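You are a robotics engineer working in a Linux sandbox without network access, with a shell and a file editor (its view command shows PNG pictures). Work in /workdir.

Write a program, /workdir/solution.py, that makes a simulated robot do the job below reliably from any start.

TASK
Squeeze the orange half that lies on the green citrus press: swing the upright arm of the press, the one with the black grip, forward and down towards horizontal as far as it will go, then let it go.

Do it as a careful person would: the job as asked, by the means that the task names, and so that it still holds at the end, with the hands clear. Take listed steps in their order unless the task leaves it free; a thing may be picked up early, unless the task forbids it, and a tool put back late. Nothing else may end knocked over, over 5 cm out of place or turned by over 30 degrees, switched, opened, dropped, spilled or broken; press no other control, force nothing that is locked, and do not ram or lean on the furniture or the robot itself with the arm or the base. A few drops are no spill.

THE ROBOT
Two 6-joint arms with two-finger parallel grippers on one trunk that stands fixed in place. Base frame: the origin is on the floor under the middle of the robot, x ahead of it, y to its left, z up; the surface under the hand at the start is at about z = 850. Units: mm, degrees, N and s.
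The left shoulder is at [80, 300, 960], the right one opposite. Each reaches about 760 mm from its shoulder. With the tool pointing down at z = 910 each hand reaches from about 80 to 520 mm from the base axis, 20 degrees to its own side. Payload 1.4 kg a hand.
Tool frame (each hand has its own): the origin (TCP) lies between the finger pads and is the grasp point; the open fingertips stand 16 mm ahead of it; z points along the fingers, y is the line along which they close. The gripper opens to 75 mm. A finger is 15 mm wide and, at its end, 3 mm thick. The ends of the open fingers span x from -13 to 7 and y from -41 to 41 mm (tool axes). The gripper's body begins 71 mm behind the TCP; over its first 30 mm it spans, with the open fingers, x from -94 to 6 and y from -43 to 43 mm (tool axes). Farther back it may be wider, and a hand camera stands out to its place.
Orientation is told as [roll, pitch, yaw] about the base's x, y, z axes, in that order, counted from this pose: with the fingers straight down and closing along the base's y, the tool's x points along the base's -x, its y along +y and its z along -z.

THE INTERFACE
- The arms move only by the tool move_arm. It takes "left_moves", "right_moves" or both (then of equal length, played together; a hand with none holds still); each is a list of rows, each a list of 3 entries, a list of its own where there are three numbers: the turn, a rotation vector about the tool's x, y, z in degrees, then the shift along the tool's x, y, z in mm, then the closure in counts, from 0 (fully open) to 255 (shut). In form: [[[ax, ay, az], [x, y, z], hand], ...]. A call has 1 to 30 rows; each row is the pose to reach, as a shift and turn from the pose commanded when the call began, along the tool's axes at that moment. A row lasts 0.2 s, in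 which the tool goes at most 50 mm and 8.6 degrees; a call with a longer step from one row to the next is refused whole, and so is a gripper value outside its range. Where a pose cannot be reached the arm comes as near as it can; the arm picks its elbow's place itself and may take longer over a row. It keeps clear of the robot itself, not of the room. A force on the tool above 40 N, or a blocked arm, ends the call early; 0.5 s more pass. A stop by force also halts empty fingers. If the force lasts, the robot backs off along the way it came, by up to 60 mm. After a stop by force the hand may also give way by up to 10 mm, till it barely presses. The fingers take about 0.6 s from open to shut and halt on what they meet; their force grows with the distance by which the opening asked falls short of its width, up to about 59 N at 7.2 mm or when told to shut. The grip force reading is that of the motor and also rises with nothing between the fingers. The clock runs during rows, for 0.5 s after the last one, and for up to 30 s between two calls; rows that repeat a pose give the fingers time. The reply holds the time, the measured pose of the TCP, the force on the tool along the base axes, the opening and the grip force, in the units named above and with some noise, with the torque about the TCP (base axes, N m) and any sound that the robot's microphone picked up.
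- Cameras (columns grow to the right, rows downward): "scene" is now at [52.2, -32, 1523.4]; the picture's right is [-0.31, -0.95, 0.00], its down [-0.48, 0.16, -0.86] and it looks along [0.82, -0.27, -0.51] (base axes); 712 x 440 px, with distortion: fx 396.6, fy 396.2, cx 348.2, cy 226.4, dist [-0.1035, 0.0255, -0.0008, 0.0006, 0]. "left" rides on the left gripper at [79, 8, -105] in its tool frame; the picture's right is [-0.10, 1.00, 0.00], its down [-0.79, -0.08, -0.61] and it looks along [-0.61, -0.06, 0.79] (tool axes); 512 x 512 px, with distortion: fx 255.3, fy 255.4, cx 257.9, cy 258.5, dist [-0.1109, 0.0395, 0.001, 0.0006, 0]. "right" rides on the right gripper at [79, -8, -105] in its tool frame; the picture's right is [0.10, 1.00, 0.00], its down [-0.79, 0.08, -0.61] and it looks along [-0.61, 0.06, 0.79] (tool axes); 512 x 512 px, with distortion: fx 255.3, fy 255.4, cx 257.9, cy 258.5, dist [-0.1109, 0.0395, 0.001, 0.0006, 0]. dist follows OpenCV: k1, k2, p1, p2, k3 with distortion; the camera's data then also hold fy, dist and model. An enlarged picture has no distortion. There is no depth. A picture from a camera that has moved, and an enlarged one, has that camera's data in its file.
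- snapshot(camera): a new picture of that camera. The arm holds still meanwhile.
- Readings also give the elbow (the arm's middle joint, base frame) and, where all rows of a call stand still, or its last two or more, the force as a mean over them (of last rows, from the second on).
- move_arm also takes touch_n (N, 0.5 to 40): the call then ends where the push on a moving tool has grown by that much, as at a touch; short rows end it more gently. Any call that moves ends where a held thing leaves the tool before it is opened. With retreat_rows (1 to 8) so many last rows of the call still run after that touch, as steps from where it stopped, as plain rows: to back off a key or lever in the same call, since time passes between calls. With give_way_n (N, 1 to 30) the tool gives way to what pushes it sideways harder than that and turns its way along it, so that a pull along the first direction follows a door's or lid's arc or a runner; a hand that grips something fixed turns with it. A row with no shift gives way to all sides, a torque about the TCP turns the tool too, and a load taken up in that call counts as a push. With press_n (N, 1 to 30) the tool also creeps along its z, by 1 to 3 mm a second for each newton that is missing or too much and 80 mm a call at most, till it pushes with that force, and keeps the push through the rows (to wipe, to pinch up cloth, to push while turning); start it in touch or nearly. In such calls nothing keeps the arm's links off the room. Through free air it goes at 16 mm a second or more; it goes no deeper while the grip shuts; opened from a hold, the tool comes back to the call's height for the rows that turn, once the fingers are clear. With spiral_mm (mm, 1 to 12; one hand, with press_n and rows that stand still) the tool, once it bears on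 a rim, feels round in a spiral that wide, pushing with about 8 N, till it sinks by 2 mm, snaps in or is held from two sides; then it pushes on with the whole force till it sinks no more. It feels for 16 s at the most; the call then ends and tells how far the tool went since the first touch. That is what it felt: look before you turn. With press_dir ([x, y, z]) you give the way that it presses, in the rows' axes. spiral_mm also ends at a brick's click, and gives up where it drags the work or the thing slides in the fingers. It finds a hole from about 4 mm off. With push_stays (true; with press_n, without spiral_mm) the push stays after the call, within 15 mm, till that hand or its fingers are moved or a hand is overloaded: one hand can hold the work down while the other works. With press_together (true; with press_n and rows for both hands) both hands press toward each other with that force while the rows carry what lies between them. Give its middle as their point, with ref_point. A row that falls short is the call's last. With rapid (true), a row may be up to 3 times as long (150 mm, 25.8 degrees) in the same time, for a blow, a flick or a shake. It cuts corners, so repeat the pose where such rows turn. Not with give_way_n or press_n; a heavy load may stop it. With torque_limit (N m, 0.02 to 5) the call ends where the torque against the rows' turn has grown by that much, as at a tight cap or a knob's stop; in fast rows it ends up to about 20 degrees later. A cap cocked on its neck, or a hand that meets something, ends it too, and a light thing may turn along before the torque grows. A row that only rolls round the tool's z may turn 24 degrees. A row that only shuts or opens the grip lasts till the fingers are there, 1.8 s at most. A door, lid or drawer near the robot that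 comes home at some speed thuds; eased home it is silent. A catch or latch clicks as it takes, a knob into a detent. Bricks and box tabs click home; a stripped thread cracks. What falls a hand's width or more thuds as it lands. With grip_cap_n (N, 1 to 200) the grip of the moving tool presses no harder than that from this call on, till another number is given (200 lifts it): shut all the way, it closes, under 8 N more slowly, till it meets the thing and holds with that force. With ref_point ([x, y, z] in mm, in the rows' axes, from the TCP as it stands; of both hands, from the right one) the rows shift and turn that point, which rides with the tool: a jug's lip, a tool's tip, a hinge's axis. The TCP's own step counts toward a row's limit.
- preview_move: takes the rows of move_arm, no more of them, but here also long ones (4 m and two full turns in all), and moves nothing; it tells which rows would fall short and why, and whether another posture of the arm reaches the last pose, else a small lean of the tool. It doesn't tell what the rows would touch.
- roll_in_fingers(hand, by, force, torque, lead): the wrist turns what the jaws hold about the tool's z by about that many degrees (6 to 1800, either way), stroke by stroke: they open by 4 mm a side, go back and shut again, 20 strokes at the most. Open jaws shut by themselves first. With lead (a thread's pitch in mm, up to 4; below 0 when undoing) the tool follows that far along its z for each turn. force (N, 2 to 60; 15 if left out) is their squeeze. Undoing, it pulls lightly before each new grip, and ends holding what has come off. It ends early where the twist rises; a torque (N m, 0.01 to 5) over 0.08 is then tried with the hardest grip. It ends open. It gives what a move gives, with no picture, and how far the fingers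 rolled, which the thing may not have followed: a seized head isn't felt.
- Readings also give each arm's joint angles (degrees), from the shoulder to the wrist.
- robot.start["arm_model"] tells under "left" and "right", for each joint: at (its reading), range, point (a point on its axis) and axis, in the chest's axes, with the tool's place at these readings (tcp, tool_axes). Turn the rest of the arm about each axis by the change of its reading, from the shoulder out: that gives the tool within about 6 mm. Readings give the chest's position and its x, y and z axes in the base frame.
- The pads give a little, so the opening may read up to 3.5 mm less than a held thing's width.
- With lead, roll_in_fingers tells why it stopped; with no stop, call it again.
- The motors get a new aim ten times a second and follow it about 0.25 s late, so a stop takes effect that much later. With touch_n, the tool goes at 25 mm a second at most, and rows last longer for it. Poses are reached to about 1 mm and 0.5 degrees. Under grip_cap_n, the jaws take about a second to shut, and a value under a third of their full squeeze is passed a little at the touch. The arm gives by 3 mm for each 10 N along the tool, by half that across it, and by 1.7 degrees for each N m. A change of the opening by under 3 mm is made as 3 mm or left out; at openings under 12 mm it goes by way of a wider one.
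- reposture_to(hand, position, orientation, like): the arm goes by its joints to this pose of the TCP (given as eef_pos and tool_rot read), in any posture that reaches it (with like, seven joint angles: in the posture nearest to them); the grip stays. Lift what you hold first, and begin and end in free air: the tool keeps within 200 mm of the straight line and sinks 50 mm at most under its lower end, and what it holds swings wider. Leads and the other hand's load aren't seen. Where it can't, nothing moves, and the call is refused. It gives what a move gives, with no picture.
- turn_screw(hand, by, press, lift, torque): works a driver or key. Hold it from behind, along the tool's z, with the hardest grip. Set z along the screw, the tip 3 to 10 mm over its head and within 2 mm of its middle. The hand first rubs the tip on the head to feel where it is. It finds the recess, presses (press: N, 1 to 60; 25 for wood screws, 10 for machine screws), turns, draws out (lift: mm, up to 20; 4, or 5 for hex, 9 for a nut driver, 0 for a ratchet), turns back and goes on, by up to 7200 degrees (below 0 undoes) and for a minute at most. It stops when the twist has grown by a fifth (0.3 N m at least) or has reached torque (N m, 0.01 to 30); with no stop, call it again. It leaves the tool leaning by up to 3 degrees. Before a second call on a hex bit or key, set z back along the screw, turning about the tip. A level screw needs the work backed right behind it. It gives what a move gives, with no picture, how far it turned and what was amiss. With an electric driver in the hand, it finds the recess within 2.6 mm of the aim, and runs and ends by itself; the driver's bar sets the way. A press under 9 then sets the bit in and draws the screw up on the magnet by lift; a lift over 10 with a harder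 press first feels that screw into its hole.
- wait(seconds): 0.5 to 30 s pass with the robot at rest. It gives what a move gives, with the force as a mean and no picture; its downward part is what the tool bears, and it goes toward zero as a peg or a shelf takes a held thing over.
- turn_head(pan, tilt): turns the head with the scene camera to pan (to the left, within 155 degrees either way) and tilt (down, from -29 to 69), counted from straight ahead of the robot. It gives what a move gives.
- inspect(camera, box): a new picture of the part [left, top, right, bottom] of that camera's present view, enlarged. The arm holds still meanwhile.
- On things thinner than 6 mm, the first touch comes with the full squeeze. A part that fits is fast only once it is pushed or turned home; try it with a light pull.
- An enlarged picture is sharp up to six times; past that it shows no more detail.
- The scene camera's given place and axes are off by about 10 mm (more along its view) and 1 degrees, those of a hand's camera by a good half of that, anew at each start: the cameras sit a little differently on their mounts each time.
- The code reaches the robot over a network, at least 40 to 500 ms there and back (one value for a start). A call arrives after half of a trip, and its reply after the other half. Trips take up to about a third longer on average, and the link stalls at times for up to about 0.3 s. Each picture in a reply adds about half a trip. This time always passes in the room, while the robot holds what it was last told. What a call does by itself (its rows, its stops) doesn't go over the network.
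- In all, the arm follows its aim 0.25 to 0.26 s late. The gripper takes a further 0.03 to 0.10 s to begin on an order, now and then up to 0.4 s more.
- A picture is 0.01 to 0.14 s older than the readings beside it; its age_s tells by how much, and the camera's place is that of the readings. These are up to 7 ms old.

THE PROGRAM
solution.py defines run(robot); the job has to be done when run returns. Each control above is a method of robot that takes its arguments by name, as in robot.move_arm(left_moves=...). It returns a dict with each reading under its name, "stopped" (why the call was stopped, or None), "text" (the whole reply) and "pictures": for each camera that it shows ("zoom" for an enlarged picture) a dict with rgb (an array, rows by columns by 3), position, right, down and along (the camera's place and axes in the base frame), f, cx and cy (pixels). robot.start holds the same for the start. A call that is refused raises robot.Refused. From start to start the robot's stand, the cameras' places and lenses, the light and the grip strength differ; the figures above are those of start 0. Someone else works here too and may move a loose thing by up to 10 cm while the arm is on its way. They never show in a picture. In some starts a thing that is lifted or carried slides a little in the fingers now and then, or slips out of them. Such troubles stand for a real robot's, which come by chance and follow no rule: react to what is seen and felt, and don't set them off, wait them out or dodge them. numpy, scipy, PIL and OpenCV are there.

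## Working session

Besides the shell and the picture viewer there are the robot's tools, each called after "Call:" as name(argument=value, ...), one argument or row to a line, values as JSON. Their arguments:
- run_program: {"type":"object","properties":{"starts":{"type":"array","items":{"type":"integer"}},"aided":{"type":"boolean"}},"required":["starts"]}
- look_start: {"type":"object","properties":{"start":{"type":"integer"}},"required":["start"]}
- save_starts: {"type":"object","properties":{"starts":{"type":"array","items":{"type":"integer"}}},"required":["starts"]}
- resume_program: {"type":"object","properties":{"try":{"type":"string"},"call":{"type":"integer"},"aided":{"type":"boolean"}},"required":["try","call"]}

Start 0 reads:
time_s: 0.0
left_eef_pos: [397.1, 301.2, 875.0]
left_tool_rot: [-0.4, -0.2, 0.0]
left_force: [-1.3, -0.2, -0.7]
left_moment: [0.01, 0.02, 0.01]
left_grip_width: 75.0
left_finger_force: 0.1
left_joint angles: [-0.3, 27.3, 0.0, 94.8, 57.7, 89.6, -0.3]
left_elbow: [201.1, 301.1, 1195.0]
right_eef_pos: [306.2, -299.5, 884.1]
right_tool_rot: [-0.2, -0.2, 0.5]
right_force: [-0.9, 0.6, -1.2]
right_moment: [-0.02, -0.04, -0.04]
right_grip_width: 75.0
right_finger_force: 0.0
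right_joint angles: [0.3, 8.0, 0.0, 118.4, 53.5, 90.2, -0.2]
right_elbow: [117.1, -300.1, 1221.2]
chest position: [-0.0, 0.0, 959.9]
chest axes: [[1.0, 0.0, 0.0], [0.0, 1.0, 0.0], [0.0, 0.0, 1.0]]
head pan, tilt: [-18.1, 30.3]
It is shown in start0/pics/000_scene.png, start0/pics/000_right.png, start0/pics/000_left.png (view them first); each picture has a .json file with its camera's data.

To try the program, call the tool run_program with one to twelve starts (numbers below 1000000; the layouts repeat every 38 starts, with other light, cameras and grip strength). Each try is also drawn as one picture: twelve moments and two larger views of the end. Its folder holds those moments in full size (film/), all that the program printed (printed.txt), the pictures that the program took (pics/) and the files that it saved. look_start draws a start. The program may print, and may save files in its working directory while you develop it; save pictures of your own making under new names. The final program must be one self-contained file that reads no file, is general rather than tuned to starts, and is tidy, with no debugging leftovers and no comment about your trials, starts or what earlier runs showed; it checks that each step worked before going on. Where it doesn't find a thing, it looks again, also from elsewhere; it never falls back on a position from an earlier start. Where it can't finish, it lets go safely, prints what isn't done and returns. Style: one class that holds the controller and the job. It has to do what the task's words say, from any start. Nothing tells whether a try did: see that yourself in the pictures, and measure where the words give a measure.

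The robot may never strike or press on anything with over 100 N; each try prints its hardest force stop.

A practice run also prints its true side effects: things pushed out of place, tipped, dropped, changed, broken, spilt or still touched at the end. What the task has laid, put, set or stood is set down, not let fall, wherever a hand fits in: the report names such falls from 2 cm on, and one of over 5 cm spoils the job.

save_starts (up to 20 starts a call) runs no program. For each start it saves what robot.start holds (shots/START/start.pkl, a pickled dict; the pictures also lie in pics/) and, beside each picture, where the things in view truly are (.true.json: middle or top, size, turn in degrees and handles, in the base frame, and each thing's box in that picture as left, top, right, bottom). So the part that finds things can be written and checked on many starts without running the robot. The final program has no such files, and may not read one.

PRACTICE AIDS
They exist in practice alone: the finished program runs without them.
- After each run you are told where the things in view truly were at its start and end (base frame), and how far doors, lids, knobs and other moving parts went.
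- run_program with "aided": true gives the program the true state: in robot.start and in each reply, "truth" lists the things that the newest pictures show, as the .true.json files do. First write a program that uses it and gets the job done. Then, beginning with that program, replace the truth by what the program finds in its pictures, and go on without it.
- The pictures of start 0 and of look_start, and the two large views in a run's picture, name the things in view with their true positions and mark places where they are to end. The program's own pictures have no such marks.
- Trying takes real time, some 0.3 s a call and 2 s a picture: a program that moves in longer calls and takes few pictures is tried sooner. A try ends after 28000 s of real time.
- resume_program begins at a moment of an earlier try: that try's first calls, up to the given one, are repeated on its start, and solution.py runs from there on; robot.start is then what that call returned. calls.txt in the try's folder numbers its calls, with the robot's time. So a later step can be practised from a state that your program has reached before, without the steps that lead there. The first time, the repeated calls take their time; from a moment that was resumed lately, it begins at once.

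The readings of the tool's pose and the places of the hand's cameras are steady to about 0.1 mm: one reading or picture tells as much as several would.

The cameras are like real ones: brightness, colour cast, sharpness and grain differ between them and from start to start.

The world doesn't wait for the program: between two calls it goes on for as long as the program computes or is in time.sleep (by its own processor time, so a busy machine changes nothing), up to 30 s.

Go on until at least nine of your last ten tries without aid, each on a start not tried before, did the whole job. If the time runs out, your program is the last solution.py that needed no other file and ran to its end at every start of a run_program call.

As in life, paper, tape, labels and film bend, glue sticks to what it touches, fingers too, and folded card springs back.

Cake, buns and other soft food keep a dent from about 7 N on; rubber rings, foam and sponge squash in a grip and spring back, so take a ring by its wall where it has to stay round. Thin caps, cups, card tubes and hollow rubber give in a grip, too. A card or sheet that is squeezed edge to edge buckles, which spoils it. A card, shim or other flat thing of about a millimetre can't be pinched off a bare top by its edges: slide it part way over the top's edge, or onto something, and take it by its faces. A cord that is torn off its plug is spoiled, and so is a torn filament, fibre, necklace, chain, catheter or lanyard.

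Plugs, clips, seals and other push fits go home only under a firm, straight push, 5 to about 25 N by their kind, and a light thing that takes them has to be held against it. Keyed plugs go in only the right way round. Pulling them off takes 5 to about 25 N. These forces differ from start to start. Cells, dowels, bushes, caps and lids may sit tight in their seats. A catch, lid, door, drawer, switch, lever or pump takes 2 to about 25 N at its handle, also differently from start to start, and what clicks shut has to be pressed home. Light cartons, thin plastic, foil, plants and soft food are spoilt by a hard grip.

```bash
cd /workdir; ls -la . start0 start0/pics; cat start0/pics/*.json
```

```text
.:
total 16
drwxr-xr-x  4 agent agent 4096 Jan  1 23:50 .
drwxr-xr-x 22 root  root  4096 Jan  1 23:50 ..
drwxr-xr-x  2 agent agent 4096 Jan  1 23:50 pics
drwxr-xr-x  3 agent agent 4096 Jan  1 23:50 start0

start0:
total 12
drwxr-xr-x 3 agent agent 4096 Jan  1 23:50 .
drwxr-xr-x 4 agent agent 4096 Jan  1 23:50 ..
drwxr-xr-x 2 agent agent 4096 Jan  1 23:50 pics

start0/pics:
total 1052
drwxr-xr-x 2 agent agent   4096 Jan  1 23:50 .
drwxr-xr-x 3 agent agent   4096 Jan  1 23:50 ..
-rw-r--r-- 1 agent agent    273 Jan  1  1970 000_left.json
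-rw-r--r-- 1 agent agent 304383 Jan  1  1970 000_left.png
-rw-r--r-- 1 agent agent    273 Jan  1  1970 000_right.json
-rw-r--r-- 1 agent agent 299739 Jan  1  1970 000_right.png
-rw-r--r-- 1 agent agent    274 Jan  1  1970 000_scene.json
-rw-r--r-- 1 agent agent 446427 Jan  1  1970 000_scene.png
{"position": [317.9, 308.7, 980.7], "right": [0.0983, 0.9951, -0.006], "down": [0.7845, -0.0738, 0.6157], "along": [0.6123, -0.0653, -0.7879], "f": 255.3, "cx": 257.9, "cy": 258.5, "fy": 255.4, "dist": [-0.1109, 0.0395, 0.001, 0.0006, 0], "model": "radial", "age_s": 0.031}{"position": [227.0, -308.3, 988.2], "right": [-0.1049, 0.9945, -0.0032], "down": [0.7838, 0.0846, 0.6152], "along": [0.6121, 0.062, -0.7884], "f": 255.3, "cx": 257.9, "cy": 258.5, "fy": 255.4, "dist": [-0.1109, 0.0395, 0.001, 0.0006, 0], "model": "radial", "age_s": 0.028}{"position": [52.2, -32.0, 1523.4], "right": [-0.3099, -0.9508, 0.0], "down": [-0.4803, 0.1566, -0.863], "along": [0.8205, -0.2675, -0.5052], "f": 396.6, "cx": 348.2, "cy": 226.4, "fy": 396.2, "dist": [-0.1035, 0.0255, -0.0008, 0.0006, 0], "model": "radial", "age_s": 0.024}
```

View /workdir/start0/pics/000_scene.png

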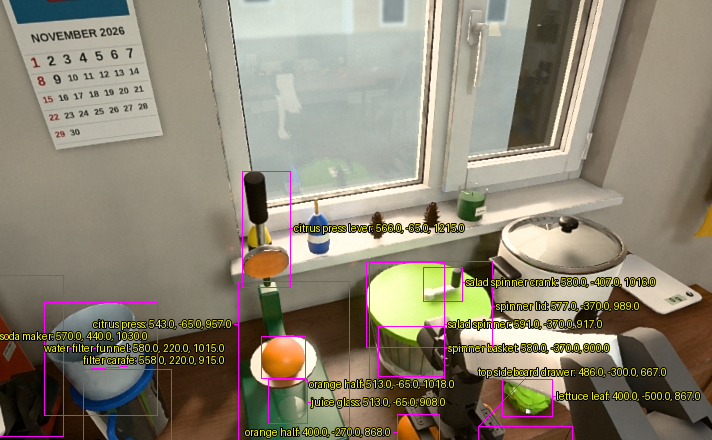

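View /workdir/start0/pics/000_right.png

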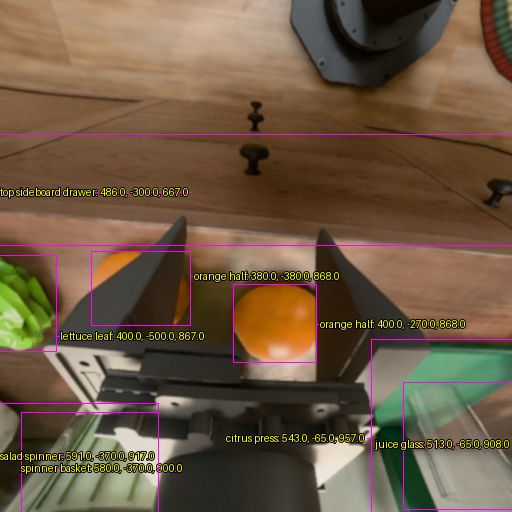

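View /workdir/start0/pics/000_left.png

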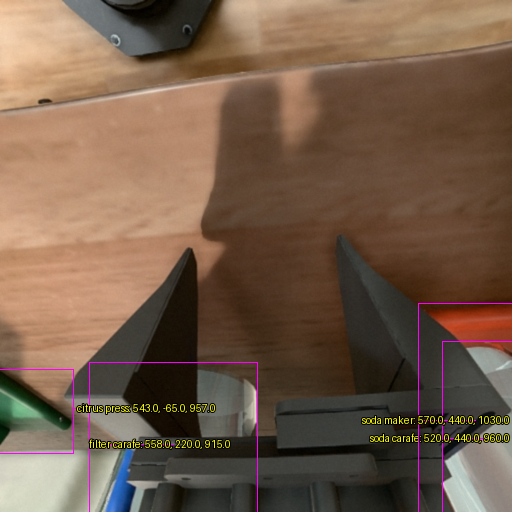

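Call:
save_starts(
  starts=[0,1,2,3,4,5,6,7,8,9,10,11,12,13,14,15,16,17,18,19],
)

```text
shots/0: start.pkl, pics/000_scene.true.json, pics/000_right.true.json, pics/000_left.true.json
shots/1: start.pkl, pics/000_scene.true.json, pics/000_right.true.json, pics/000_left.true.json
shots/2: start.pkl, pics/000_scene.true.json, pics/000_right.true.json, pics/000_left.true.json
shots/3: start.pkl, pics/000_scene.true.json, pics/000_right.true.json, pics/000_left.true.json
shots/4: start.pkl, pics/000_scene.true.json, pics/000_right.true.json, pics/000_left.true.json
shots/5: start.pkl, pics/000_scene.true.json, pics/000_right.true.json, pics/000_left.true.json
shots/6: start.pkl, pics/000_scene.true.json, pics/000_right.true.json, pics/000_left.true.json
shots/7: start.pkl, pics/000_scene.true.json, pics/000_right.true.json, pics/000_left.true.json
shots/8: start.pkl, pics/000_scene.true.json, pics/000_right.true.json, pics/000_left.true.json
shots/9: start.pkl, pics/000_scene.true.json, pics/000_right.true.json, pics/000_left.true.json
shots/10: start.pkl, pics/000_scene.true.json, pics/000_right.true.json, pics/000_left.true.json
shots/11: start.pkl, pics/000_scene.true.json, pics/000_right.true.json, pics/000_left.true.json
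shots/12: start.pkl, pics/000_scene.true.json, pics/000_right.true.json, pics/000_left.true.json
shots/13: start.pkl, pics/000_scene.true.json, pics/000_right.true.json, pics/000_left.true.json
shots/14: start.pkl, pics/000_scene.true.json, pics/000_right.true.json, pics/000_left.true.json
shots/15: start.pkl, pics/000_scene.true.json, pics/000_right.true.json, pics/000_left.true.json
shots/16: start.pkl, pics/000_scene.true.json, pics/000_right.true.json, pics/000_left.true.json
shots/17: start.pkl, pics/000_scene.true.json, pics/000_right.true.json, pics/000_left.true.json
shots/18: start.pkl, pics/000_scene.true.json, pics/000_right.true.json, pics/000_left.true.json
shots/19: start.pkl, pics/000_scene.true.json, pics/000_right.true.json, pics/000_left.true.json
```

```bash
cd /workdir; ls -R shots | head -30; nproc; python3 -c "import cv2,scipy,numpy;print(cv2.__version__,scipy.__version__,numpy.__version__)"
```

```text
shots:
0
1
10
11
12
13
14
15
16
17
18
19
2
3
4
5
6
7
8
9

shots/0:
pics
start.pkl

shots/0/pics:
000_left.json
000_left.png
000_left.true.json
2
4.12.0 1.16.1 2.3.5
```

Call:
save_starts(
  starts=[20,21,22,23,24,25,26,27,28,29,30,31,32,33,34,35,36,37,38,39],
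)

```text
shots/20: start.pkl, pics/000_scene.true.json, pics/000_right.true.json, pics/000_left.true.json
shots/21: start.pkl, pics/000_scene.true.json, pics/000_right.true.json, pics/000_left.true.json
shots/22: start.pkl, pics/000_scene.true.json, pics/000_right.true.json, pics/000_left.true.json
shots/23: start.pkl, pics/000_scene.true.json, pics/000_right.true.json, pics/000_left.true.json
shots/24: start.pkl, pics/000_scene.true.json, pics/000_right.true.json, pics/000_left.true.json
shots/25: start.pkl, pics/000_scene.true.json, pics/000_right.true.json, pics/000_left.true.json
shots/26: start.pkl, pics/000_scene.true.json, pics/000_right.true.json, pics/000_left.true.json
shots/27: start.pkl, pics/000_scene.true.json, pics/000_right.true.json, pics/000_left.true.json
shots/28: start.pkl, pics/000_scene.true.json, pics/000_right.true.json, pics/000_left.true.json
shots/29: start.pkl, pics/000_scene.true.json, pics/000_right.true.json, pics/000_left.true.json
shots/30: start.pkl, pics/000_scene.true.json, pics/000_right.true.json, pics/000_left.true.json
shots/31: start.pkl, pics/000_scene.true.json, pics/000_right.true.json, pics/000_left.true.json
shots/32: start.pkl, pics/000_scene.true.json, pics/000_right.true.json, pics/000_left.true.json
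shots/33: start.pkl, pics/000_scene.true.json, pics/000_right.true.json, pics/000_left.true.json
shots/34: start.pkl, pics/000_scene.true.json, pics/000_right.true.json, pics/000_left.true.json
shots/35: start.pkl, pics/000_scene.true.json, pics/000_right.true.json, pics/000_left.true.json
shots/36: start.pkl, pics/000_scene.true.json, pics/000_right.true.json, pics/000_left.true.json
shots/37: start.pkl, pics/000_scene.true.json, pics/000_right.true.json, pics/000_left.true.json
shots/38: start.pkl, pics/000_scene.true.json, pics/000_right.true.json, pics/000_left.true.json
shots/39: start.pkl, pics/000_scene.true.json, pics/000_right.true.json, pics/000_left.true.json
```

```bash
cd /workdir; cat shots/0/pics/000_scene.true.json; echo; python3 -c "
import pickle
s=pickle.load(open('shots/0/start.pkl','rb'))
for k,v in s.items():
    if k=='pictures':
        for c,p in v.items(): print(c,{a:(b if a!='rgb' else b.shape) for a,b in p.items()})
    else: print(k,repr(v))
"
```

```text
{"time_s": 0.0, "things": [{"name": "citrus press lever", "centre": [566.0, -65.0, 1215.0], "moves": "turns", "axis": [0.0, -1.0, 0.0], "pivot": [630.0, -65.0, 1074.0], "now": -0.0, "shut_open": [0.0, 71.0], "box": [242, 171, 290, 287]}, {"name": "orange half", "centre": [400.0, -270.0, 868.0], "size": [74.0, 74.0, 36.0], "yaw": 180.0, "tilt": 0, "foot_top_z": [850.0, 886.0], "box": [397, 414, 439, 453]}, {"name": "orange half", "centre": [380.0, -380.0, 868.0], "size": [74.0, 74.0, 36.0], "yaw": 180.0, "tilt": 0, "foot_top_z": [850.0, 886.0]}, {"name": "filter carafe", "centre": [558.0, 220.0, 915.0], "size": [167.0, 121.0, 130.0], "yaw": 180.0, "tilt": 0, "foot_top_z": [850.0, 980.0], "box": [83, 369, 171, 463]}, {"name": "soda carafe", "centre": [520.0, 440.0, 960.0], "size": [86.0, 84.0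, 180.0], "yaw": -180.0, "tilt": 0, "foot_top_z": [870.0, 1050.0]}, {"name": "lettuce leaf", "centre": [400.0, -500.0, 867.0], "size": [100.0, 75.0, 35.0], "yaw": 180.0, "tilt": 0, "foot_top_z": [850.0, 885.0], "box": [502, 379, 552, 416]}, {"name": "water filter funnel", "centre": [580.0, 220.0, 1015.0], "size": [136.0, 136.0, 150.0], "yaw": 180.0, "tilt": 0, "foot_top_z": [940.0, 1090.0], "box": [44, 302, 157, 415]}, {"name": "top sideboard drawer", "centre": [486.0, -300.0, 667.0], "handles": [[306.0, -300.0, 702.0]], "moves": "slides", "axis": [-1.0, 0.0, 0.0], "now": 0.0, "shut_open": [0.0, 368.0], "box": [478, 426, 572, 466]}, {"name": "spinner basket", "centre": [580.0, -370.0, 900.0], "moves": "turns", "axis": [0.0, 0.0, 1.0], "pivot": [580.0, -370.0, 860.0], "now": 0.0, "shut_open": [0.0, 360.0], "box": [378, 326, 444, 376]}, {"name": "salad spinner", "centre": [591.0, -370.0, 917.0], "size": [244.0, 259.0, 135.0], "yaw": -90.0, "tilt": 0, "foot_top_z": [850.0, 985.0], "box": [369, 262, 444, 385]}, {"name": "spinner lid", "centre": [577.0, -370.0, 989.0], "handles": [[430.0, -370.0, 989.0]], "moves": "turns", "axis": [0.0, 1.0, 0.0], "pivot": [710.0, -370.0, 996.0], "now": -0.0, "shut_open": [0.0, 100.0], "box": [366, 261, 492, 347]}, {"name": "soda maker", "centre": [570.0, 440.0, 1030.0], "size": [124.0, 220.0, 360.0], "yaw": -90.0, "tilt": 0, "foot_top_z": [850.0, 1210.0], "box": [-24, 275, 63, 436]}, {"name": "juice glass", "centre": [513.0, -65.0, 908.0], "size": [70.0, 68.0, 88.0], "yaw": -180.0, "tilt": 0, "foot_top_z": [864.0, 952.0], "box": [268, 379, 307, 423]}, {"name": "salad spinner crank", "centre": [580.0, -407.0, 1016.0], "handles": [[580.0, -430.0, 1031.0]], "moves": "turns", "axis": [0.0, 0.0, 1.0], "pivot": [580.0, -370.0, 997.0], "now": 0.0,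 "shut_open": [0.0, 360.0], "box": [423, 267, 462, 301]}, {"name": "orange half", "centre": [513.0, -65.0, 1018.0], "size": [74.0, 74.0, 36.0], "yaw": -180.0, "tilt": 0, "foot_top_z": [1000.0, 1036.0], "box": [261, 336, 305, 378]}, {"name": "citrus press", "centre": [543.0, -65.0, 957.0], "size": [170.0, 240.0, 215.0], "yaw": -90.0, "tilt": 0, "foot_top_z": [850.0, 1065.0], "box": [238, 281, 349, 468]}]}
stopped None
text 'time_s: 0.0\nleft_eef_pos: [397.1, 301.2, 875.0]\nleft_tool_rot: [-0.4, -0.2, 0.0]\nleft_force: [-1.3, -0.2, -0.7]\nleft_moment: [0.01, 0.02, 0.01]\nleft_grip_width: 75.0\nleft_finger_force: 0.1\nleft_joint angles: [-0.3, 27.3, 0.0, 94.8, 57.7, 89.6, -0.3]\nleft_elbow: [201.1, 301.1, 1195.0]\nright_eef_pos: [306.2, -299.5, 884.1]\nright_tool_rot: [-0.2, -0.2, 0.5]\nright_force: [-0.9, 0.6, -1.2]\nright_moment: [-0.02, -0.04, -0.04]\nright_grip_width: 75.0\nright_finger_force: 0.0\nright_joint angles: [0.3, 8.0, 0.0, 118.4, 53.5, 90.2, -0.2]\nright_elbow: [117.1, -300.1, 1221.2]\nchest position: [-0.0, 0.0, 959.9]\nchest axes: [[1.0, 0.0, 0.0], [0.0, 1.0, 0.0], [0.0, 0.0, 1.0]]\nhead pan, tilt: [-18.1, 30.3]'
time_s 0.0
left_eef_pos [397.1, 301.2, 875.0]
left_tool_rot [-0.4, -0.2, 0.0]
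left_force [-1.3, -0.2, -0.7]
left_moment [0.01, 0.02, 0.01]
left_grip_width 75.0
left_finger_force 0.1
left_joint angles [-0.3, 27.3, 0.0, 94.8, 57.7, 89.6, -0.3]
left_elbow [201.1, 301.1, 1195.0]
right_eef_pos [306.2, -299.5, 884.1]
right_tool_rot [-0.2, -0.2, 0.5]
right_force [-0.9, 0.6, -1.2]
right_moment [-0.02, -0.04, -0.04]
right_grip_width 75.0
right_finger_force 0.0
right_joint angles [0.3, 8.0, 0.0, 118.4, 53.5, 90.2, -0.2]
right_elbow [117.1, -300.1, 1221.2]
chest position [-0.0, 0.0, 959.9]
chest axes [[1.0, 0.0, 0.0], [0.0, 1.0, 0.0], [0.0, 0.0, 1.0]]
head pan, tilt [-18.1, 30.3]
scene {'position': array([  52.2,  -32. , 1523.4]), 'right': array([-0.3099, -0.9508,  0.    ]), 'down': array([-0.4803,  0.1566, -0.863 ]), 'along': array([ 0.8205, -0.2675, -0.5052]), 'f': 396.6, 'cx': 348.2, 'cy': 226.4, 'fy': 396.2, 'dist': array([-0.1035,  0.0255, -0.0008,  0.0006,  0.    ]), 'model': 'radial', 'age_s': 0.024, 'rgb': (440, 712, 3)}
right {'position': array([ 227. , -308.3,  988.2]), 'right': array([-0.1049,  0.9945, -0.0032]), 'down': array([0.7838, 0.0846, 0.6152]), 'along': array([ 0.6121,  0.062 , -0.7884]), 'f': 255.3, 'cx': 257.9, 'cy': 258.5, 'fy': 255.4, 'dist': array([-0.1109,  0.0395,  0.001 ,  0.0006,  0.    ]), 'model': 'radial', 'age_s': 0.028, 'rgb': (512, 512, 3)}
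left {'position': array([317.9, 308.7, 980.7]), 'right': array([ 0.0983,  0.9951, -0.006 ]), 'down': array([ 0.7845, -0.0738,  0.6157]), 'along': array([ 0.6123, -0.0653, -0.7879]), 'f': 255.3, 'cx': 257.9, 'cy': 258.5, 'fy': 255.4, 'dist': array([-0.1109,  0.0395,  0.001 ,  0.0006,  0.    ]), 'model': 'radial', 'age_s': 0.031, 'rgb': (512, 512, 3)}
arm_model {'left': {'at': [-0.35, 27.26, 0.0, 94.8, 57.75, 89.57, -0.32], 'range': [[-148.0, 173.0], [-88.0, 118.0], [0.0, 0.0], [2.0, 175.0], [-88.0, 88.0], [2.0, 178.0], [-118.0, 118.0]], 'point': [[60.0, 300.0, -40.9], [80.0, 300.1, 0.0], [80.0, 300.1, 0.0], [200.9, 300.8, 234.7], [440.4, 302.3, 155.4], [480.1, 302.5, 81.6], [440.8, 302.0, 46.1]], 'axis': [[0.0, 0.0, -1.0], [-0.006, 1.0, 0.0], [0.0, 0.0, 0.0], [-0.006, 1.0, 0.0], [-0.006, 1.0, 0.0], [1.0, 0.006, 0.0032], [-0.0033, 0.0075, 1.0]], 'slides': [False, False, False, False, False, False, False], 'tcp': [397.2, 301.0, -85.0], 'tool_axes': [[-1.0, -0.0004, -0.0033], [-0.0004, 1.0, -0.0075], [0.0033, -0.0075, -1.0]]}, 'right': {'at': [0.28, 7.96, 0.0, 118.38, 53.46, 90.2, -0.21], 'range': [[-148.0, 173.0], [-88.0, 118.0], [0.0, 0.0], [2.0, 175.0], [-88.0, 88.0], [2.0, 178.0], [-118.0, 118.0]], 'point': [[60.0, -300.0, -40.9], [80.0, -299.9, 0.0], [80.0, -299.9, 0.0], [116.6, -299.7, 261.5], [349.5, -298.6, 164.6], [389.2, -298.4, 90.7], [349.8, -298.7, 55.3]], 'axis': [[0.0, 0.0, 1.0], [-0.0049, 1.0, 0.0], [0.0, 0.0, 0.0], [-0.0049, 1.0, 0.0], [-0.0049, 1.0, 0.0], [-1.0, -0.0049, -0.0034], [0.0034, -0.0036, -1.0]], 'slides': [False, False, False, False, False, False, False], 'tcp': [306.3, -299.5, -75.9], 'tool_axes': [[-1.0, -0.0086, -0.0034], [-0.0086, 1.0, -0.0036], [0.0034, -0.0036, -1.0]]}}
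```

```bash
cd /workdir; cat > summ.py <<'E'
import json,pickle,numpy as np
from PIL import Image, ImageDraw
for s in range(40):
    T={}
    st=pickle.load(open(f'shots/{s}/start.pkl','rb'))
    th=json.load(open(f'shots/{s}/pics/000_scene.true.json'))['things']
    L=[t for t in th if t['name']=='citrus press lever']
    P=[t for t in th if t['name']=='citrus press']
    print(s, [(l['centre'],l['pivot'],l['axis'],l['shut_open'],l['now'],l.get('handles'),l.get('box')) for l in L],[(p['centre'],p['size'],p['yaw'],p['foot_top_z']) for p in P], st['head pan, tilt'], st['pictures']['scene']['position'], st['left_eef_pos'],st['right_eef_pos'])
for k in range(0,40,8):
    im=Image.new('RGB',(712*2,440*4))
    for i in range(8):
        st=pickle.load(open(f'shots/{k+i}/start.pkl','rb'))
        a=Image.fromarray(st['pictures']['scene']['rgb']); ImageDraw.Draw(a).text((5,5),str(k+i),fill=(255,0,0),font_size=20)
        im.paste(a,((i%2)*712,(i//2)*440))
    im.save(f'm{k}.png')
E
python3 summ.py
```

```text
0 [([566.0, -65.0, 1215.0], [630.0, -65.0, 1074.0], [0.0, -1.0, 0.0], [0.0, 71.0], -0.0, None, [242, 171, 290, 287])] [([543.0, -65.0, 957.0], [170.0, 240.0, 215.0], -90.0, [850.0, 1065.0])] [-18.1, 30.3] [  52.2  -32.  1523.4] [397.1, 301.2, 875.0] [306.2, -299.5, 884.1]
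1 [([616.0, 35.0, 1215.0], [680.0, 35.0, 1074.0], [0.0, -1.0, 0.0], [0.0, 71.0], -0.0, None, [417, 220, 455, 311])] [([593.0, 35.0, 957.0], [170.0, 240.0, 215.0], -90.0, [850.0, 1065.0])] [17.5, 24.3] [  55.2   32.  1534.5] [399.6, 297.0, 885.1] [305.9, -299.1, 884.0]
2 [([566.0, -15.0, 1215.0], [630.0, -15.0, 1074.0], [0.0, -1.0, 0.0], [0.0, 71.0], -0.0, None, [382, 188, 425, 293])] [([543.0, -15.0, 957.0], [170.0, 240.0, 215.0], -90.0, [850.0, 1065.0])] [7.1, 28.2] [  57.6   13.  1527.2] [307.1, 298.1, 885.6] [307.2, -297.4, 884.3]
3 [([616.0, -65.0, 1215.0], [680.0, -65.0, 1074.0], [0.0, -1.0, 0.0], [0.0, 71.0], -0.0, None, [433, 199, 473, 287])] [([593.0, -65.0, 957.0], [170.0, 240.0, 215.0], -90.0, [850.0, 1065.0])] [12.8, 27.6] [  56.1   23.1 1528.4] [395.9, 300.5, 886.6] [397.6, -303.0, 884.8]
4 [([566.0, -65.0, 1215.0], [630.0, -65.0, 1074.0], [0.0, -1.0, 0.0], [0.0, 71.0], -0.0, None, [261, 200, 300, 292])] [] [-19.5, 27.9] [  52.6  -35.  1528. ] [397.7, 300.7, 875.3] [305.5, -298.4, 884.3]
5 [([616.0, 35.0, 1215.0], [680.0, 35.0, 1074.0], [0.0, -1.0, 0.0], [0.0, 71.0], -0.0, None, [262, 118, 307, 234])] [([593.0, 35.0, 957.0], [170.0, 240.0, 215.0], -90.0, [850.0, 1065.0])] [-4.9, 35.2] [  53.9   -8.6 1514.8] [398.2, 296.9, 885.6] [306.0, -298.4, 884.2]
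6 [([566.0, -15.0, 1215.0], [630.0, -15.0, 1074.0], [0.0, -1.0, 0.0], [0.0, 71.0], -0.0, None, [371, 114, 410, 212])] [([543.0, -15.0, 957.0], [170.0, 240.0, 215.0], -90.0, [850.0, 1065.0])] [7.2, 40.4] [  49.5   12.1 1505.9] [306.4, 297.8, 884.6] [306.1, -297.2, 884.0]
7 [([616.0, -65.0, 1215.0], [680.0, -65.0, 1074.0], [0.0, -1.0, 0.0], [0.0, 71.0], -0.0, None, [427, 184, 473, 292])] [([593.0, -65.0, 957.0], [170.0, 240.0, 215.0], -90.0, [850.0, 1065.0])] [9.0, 28.6] [  56.9   16.3 1526.6] [395.4, 300.9, 889.1] [398.0, -302.9, 885.0]
8 [([566.0, -65.0, 1215.0], [630.0, -65.0, 1074.0], [0.0, -1.0, 0.0], [0.0, 71.0], -0.0, None, [284, 121, 323, 222])] [([543.0, -65.0, 957.0], [170.0, 240.0, 215.0], -90.0, [850.0, 1065.0])] [-15.0, 39.6] [  47.7  -25.1 1507.3] [305.9, 302.5, 884.8] [303.1, -301.7, 884.4]
9 [([616.0, 35.0, 1215.0], [680.0, 35.0, 1074.0], [0.0, -1.0, 0.0], [0.0, 71.0], -0.0, None, [319, 153, 364, 269])] [([593.0, 35.0, 957.0], [170.0, 240.0, 215.0], -90.0, [850.0, 1065.0])] [3.0, 29.5] [  57.7    5.4 1524.9] [396.1, 297.2, 884.8] [305.3, -297.2, 884.3]
10 [([566.0, -15.0, 1215.0], [630.0, -15.0, 1074.0], [0.0, -1.0, 0.0], [0.0, 71.0], -0.0, None, [341, 154, 379, 247])] [([543.0, -15.0, 957.0], [170.0, 240.0, 215.0], -90.0, [850.0, 1065.0])] [-1.6, 34.6] [  54.7   -2.8 1515.9] [307.0, 297.7, 885.7] [307.3, -299.4, 884.6]
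11 [([616.0, -65.0, 1215.0], [680.0, -65.0, 1074.0], [0.0, -1.0, 0.0], [0.0, 71.0], -0.0, None, [432, 237, 472, 329])] [([593.0, -65.0, 957.0], [170.0, 240.0, 215.0], -90.0, [850.0, 1065.0])] [11.1, 21.2] [  59.    20.5 1540.3] [396.5, 299.5, 886.7] [399.1, -303.0, 885.0]
12 [([566.0, -65.0, 1215.0], [630.0, -65.0, 1074.0], [0.0, -1.0, 0.0], [0.0, 71.0], -0.0, None, [409, 152, 458, 265])] [([543.0, -65.0, 957.0], [170.0, 240.0, 215.0], -90.0, [850.0, 1065.0])] [5.9, 33.4] [  55.    10.5 1518. ] [302.0, 298.0, 892.6] [306.0, -297.6, 884.1]
13 [([616.0, 35.0, 1215.0], [680.0, 35.0, 1074.0], [0.0, -1.0, 0.0], [0.0, 71.0], -0.0, None, [384, 97, 427, 208])] [([593.0, 35.0, 957.0], [170.0, 240.0, 215.0], -90.0, [850.0, 1065.0])] [12.5, 38.8] [  49.3   21.1 1508.7] [396.4, 297.7, 884.7] [305.7, -299.0, 884.1]
14 [([566.0, -15.0, 1215.0], [630.0, -15.0, 1074.0], [0.0, -1.0, 0.0], [0.0, 71.0], -0.0, None, [308, 166, 355, 282])] [] [-4.5, 30.5] [  57.    -8.1 1523.3] [304.8, 302.8, 884.6] [304.4, -298.4, 884.2]
15 [([616.0, -65.0, 1215.0], [680.0, -65.0, 1074.0], [0.0, -1.0, 0.0], [0.0, 71.0], -0.0, None, [210, 205, 253, 305])] [([593.0, -65.0, 957.0], [170.0, 240.0, 215.0], -90.0, [850.0, 1065.0])] [-25.1, 25.8] [  49.5  -44.8 1531.7] [393.8, 301.0, 890.6] [398.0, -302.7, 885.1]
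16 [([566.0, -65.0, 1215.0], [630.0, -65.0, 1074.0], [0.0, -1.0, 0.0], [0.0, 71.0], -0.0, None, [364, 153, 402, 247])] [([543.0, -65.0, 957.0], [170.0, 240.0, 215.0], -90.0, [850.0, 1065.0])] [0.0, 34.4] [  54.9   -0.  1516.2] [305.8, 298.3, 885.0] [306.3, -298.4, 884.3]
17 [([616.0, 35.0, 1215.0], [680.0, 35.0, 1074.0], [0.0, -1.0, 0.0], [0.0, 71.0], -0.0, None, [438, 78, 490, 187])] [([593.0, 35.0, 957.0], [170.0, 240.0, 215.0], -90.0, [850.0, 1065.0])] [19.5, 41.7] [  43.6   31.8 1503.8] [393.9, 297.5, 889.1] [306.6, -299.7, 884.2]
18 [([566.0, -15.0, 1215.0], [630.0, -15.0, 1074.0], [0.0, -1.0, 0.0], [0.0, 71.0], -0.0, None, [192, 128, 248, 246])] [([543.0, -15.0, 957.0], [170.0, 240.0, 215.0], -90.0, [850.0, 1065.0])] [-18.3, 36.9] [  48.1  -31.  1511.9] [306.7, 302.2, 884.9] [306.3, -301.4, 884.3]
19 [([616.0, -65.0, 1215.0], [680.0, -65.0, 1074.0], [0.0, -1.0, 0.0], [0.0, 71.0], -0.0, None, [290, 193, 334, 302])] [([593.0, -65.0, 957.0], [170.0, 240.0, 215.0], -90.0, [850.0, 1065.0])] [-11.3, 25.8] [  57.5  -20.8 1531.7] [395.8, 300.0, 886.7] [398.4, -299.0, 885.7]
20 [([566.0, -65.0, 1215.0], [630.0, -65.0, 1074.0], [0.0, -1.0, 0.0], [0.0, 71.0], -0.0, None, [417, 142, 464, 240])] [] [8.9, 36.6] [  52.    15.4 1512.3] [397.4, 302.6, 875.1] [306.3, -302.1, 884.3]
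21 [([616.0, 35.0, 1215.0], [680.0, 35.0, 1074.0], [0.0, -1.0, 0.0], [0.0, 71.0], -0.0, None, [299, 185, 334, 276])] [([593.0, 35.0, 957.0], [170.0, 240.0, 215.0], -90.0, [850.0, 1065.0])] [-2.0, 26.9] [  58.9   -3.7 1529.7] [394.1, 297.2, 888.5] [306.3, -298.0, 884.2]
22 [([566.0, -15.0, 1215.0], [630.0, -15.0, 1074.0], [0.0, -1.0, 0.0], [0.0, 71.0], -0.0, None, [265, 174, 302, 265])] [] [-14.2, 31.9] [  53.2  -25.2 1520.7] [307.5, 297.6, 885.3] [305.9, -299.2, 884.1]
23 [([616.0, -65.0, 1215.0], [680.0, -65.0, 1074.0], [0.0, -1.0, 0.0], [0.0, 71.0], -0.0, None, [268, 205, 309, 303])] [([593.0, -65.0, 957.0], [170.0, 240.0, 215.0], -90.0, [850.0, 1065.0])] [-14.7, 25.6] [  56.1  -26.7 1532.2] [397.7, 303.1, 885.8] [394.1, -302.8, 884.9]
24 [([566.0, -65.0, 1215.0], [630.0, -65.0, 1074.0], [0.0, -1.0, 0.0], [0.0, 71.0], -0.0, None, [220, 112, 272, 240])] [([543.0, -65.0, 957.0], [170.0, 240.0, 215.0], -90.0, [850.0, 1065.0])] [-18.4, 37.0] [  47.9  -31.3 1511.7] [306.2, 302.1, 885.4] [303.7, -302.1, 884.6]
25 [([616.0, 35.0, 1215.0], [680.0, 35.0, 1074.0], [0.0, -1.0, 0.0], [0.0, 71.0], -0.0, None, [409, 189, 456, 302])] [([593.0, 35.0, 957.0], [170.0, 240.0, 215.0], -90.0, [850.0, 1065.0])] [16.7, 28.4] [  54.   30. 1527.] [398.3, 297.4, 885.6] [307.1, -298.5, 884.6]
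26 [([566.0, -15.0, 1215.0], [630.0, -15.0, 1074.0], [0.0, -1.0, 0.0], [0.0, 71.0], -0.0, None, [258, 132, 300, 229])] [] [-14.3, 38.6] [  48.7  -24.2 1509. ] [305.6, 298.0, 884.5] [305.7, -300.1, 884.1]
27 [([616.0, -65.0, 1215.0], [680.0, -65.0, 1074.0], [0.0, -1.0, 0.0], [0.0, 71.0], -0.0, None, [285, 131, 328, 242])] [([593.0, -65.0, 957.0], [170.0, 240.0, 215.0], -90.0, [850.0, 1065.0])] [-12.5, 33.1] [  53.3  -22.1 1518.5] [398.0, 299.0, 886.8] [397.8, -298.5, 885.1]
28 [([616.0, 35.0, 1215.0], [680.0, 35.0, 1074.0], [0.0, -1.0, 0.0], [0.0, 71.0], -0.0, None, [313, 137, 356, 245])] [([593.0, 35.0, 957.0], [170.0, 240.0, 215.0], -90.0, [850.0, 1065.0])] [1.2, 34.0] [  55.1    2.1 1517. ] [396.6, 297.4, 885.1] [307.1, -300.3, 884.2]
29 [([566.0, -15.0, 1215.0], [630.0, -15.0, 1074.0], [0.0, -1.0, 0.0], [0.0, 71.0], -0.0, None, [376, 158, 425, 274])] [([543.0, -15.0, 957.0], [170.0, 240.0, 215.0], -90.0, [850.0, 1065.0])] [7.1, 32.0] [  55.6   12.6 1520.5] [307.4, 298.7, 885.8] [306.8, -298.2, 884.3]
30 [([616.0, -65.0, 1215.0], [680.0, -65.0, 1074.0], [0.0, -1.0, 0.0], [0.0, 71.0], -0.0, None, [289, 96, 326, 195])] [([593.0, -65.0, 957.0], [170.0, 240.0, 215.0], -90.0, [850.0, 1065.0])] [-13.0, 40.0] [  48.1  -21.7 1506.6] [397.5, 303.0, 886.6] [397.6, -300.3, 885.2]
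31 [([566.0, -15.0, 1215.0], [630.0, -15.0, 1074.0], [0.0, -1.0, 0.0], [0.0, 71.0], -0.0, None, [358, 176, 403, 285])] [([543.0, -15.0, 957.0], [170.0, 240.0, 215.0], -90.0, [850.0, 1065.0])] [4.6, 29.0] [  57.7    8.2 1526. ] [306.8, 297.9, 884.5] [305.4, -297.3, 884.1]
32 [([616.0, -65.0, 1215.0], [680.0, -65.0, 1074.0], [0.0, -1.0, 0.0], [0.0, 71.0], -0.0, None, [380, 109, 418, 207])] [([593.0, -65.0, 957.0], [170.0, 240.0, 215.0], -90.0, [850.0, 1065.0])] [2.9, 39.0] [  51.3    5.  1508.4] [398.5, 301.7, 887.0] [398.6, -299.9, 885.8]
33 [([566.0, -15.0, 1215.0], [630.0, -15.0, 1074.0], [0.0, -1.0, 0.0], [0.0, 71.0], -0.0, None, [410, 114, 458, 224])] [([543.0, -15.0, 957.0], [170.0, 240.0, 215.0], -90.0, [850.0, 1065.0])] [11.9, 39.3] [  49.1   19.9 1507.7] [306.8, 298.5, 885.7] [308.3, -297.8, 884.9]
34 [([616.0, -65.0, 1215.0], [680.0, -65.0, 1074.0], [0.0, -1.0, 0.0], [0.0, 71.0], -0.0, None, [352, 112, 390, 212])] [([593.0, -65.0, 957.0], [170.0, 240.0, 215.0], -90.0, [850.0, 1065.0])] [-1.8, 37.4] [  52.6   -3.2 1511.1] [398.4, 300.0, 887.9] [400.2, -302.4, 887.6]
35 [([616.0, -65.0, 1215.0], [680.0, -65.0, 1074.0], [0.0, -1.0, 0.0], [0.0, 71.0], -0.0, None, [394, 156, 435, 260])] [([593.0, -65.0, 957.0], [170.0, 240.0, 215.0], -90.0, [850.0, 1065.0])] [7.0, 31.0] [  56.2   12.4 1522.3] [398.3, 300.8, 886.6] [398.0, -301.6, 885.4]
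36 [([616.0, -65.0, 1215.0], [680.0, -65.0, 1074.0], [0.0, -1.0, 0.0], [0.0, 71.0], -0.0, None, [217, 115, 265, 236])] [([593.0, -65.0, 957.0], [170.0, 240.0, 215.0], -90.0, [850.0, 1065.0])] [-19.5, 33.9] [  49.3  -33.9 1517.2] [395.9, 302.8, 885.8] [396.3, -303.2, 884.8]
37 [([616.0, -65.0, 1215.0], [680.0, -65.0, 1074.0], [0.0, -1.0, 0.0], [0.0, 71.0], -0.0, None, [341, 205, 376, 293])] [([593.0, -65.0, 957.0], [170.0, 240.0, 215.0], -90.0, [850.0, 1065.0])] [-4.0, 25.6] [  59.3   -7.4 1532.2] [396.3, 302.2, 885.8] [397.9, -303.7, 885.2]
38 [([566.0, -65.0, 1215.0], [630.0, -65.0, 1074.0], [0.0, -1.0, 0.0], [0.0, 71.0], -0.0, None, [380, 134, 416, 223])] [] [4.1, 37.7] [  52.2    7.1 1510.5] [397.1, 301.2, 874.9] [306.3, -299.4, 884.0]
39 [([616.0, 35.0, 1215.0], [680.0, 35.0, 1074.0], [0.0, -1.0, 0.0], [0.0, 71.0], -0.0, None, [209, 91, 261, 207])] [([593.0, 35.0, 957.0], [170.0, 240.0, 215.0], -90.0, [850.0, 1065.0])] [-13.2, 39.0] [  48.9  -22.2 1508.3] [399.6, 297.2, 885.5] [306.0, -299.2, 884.1]
```

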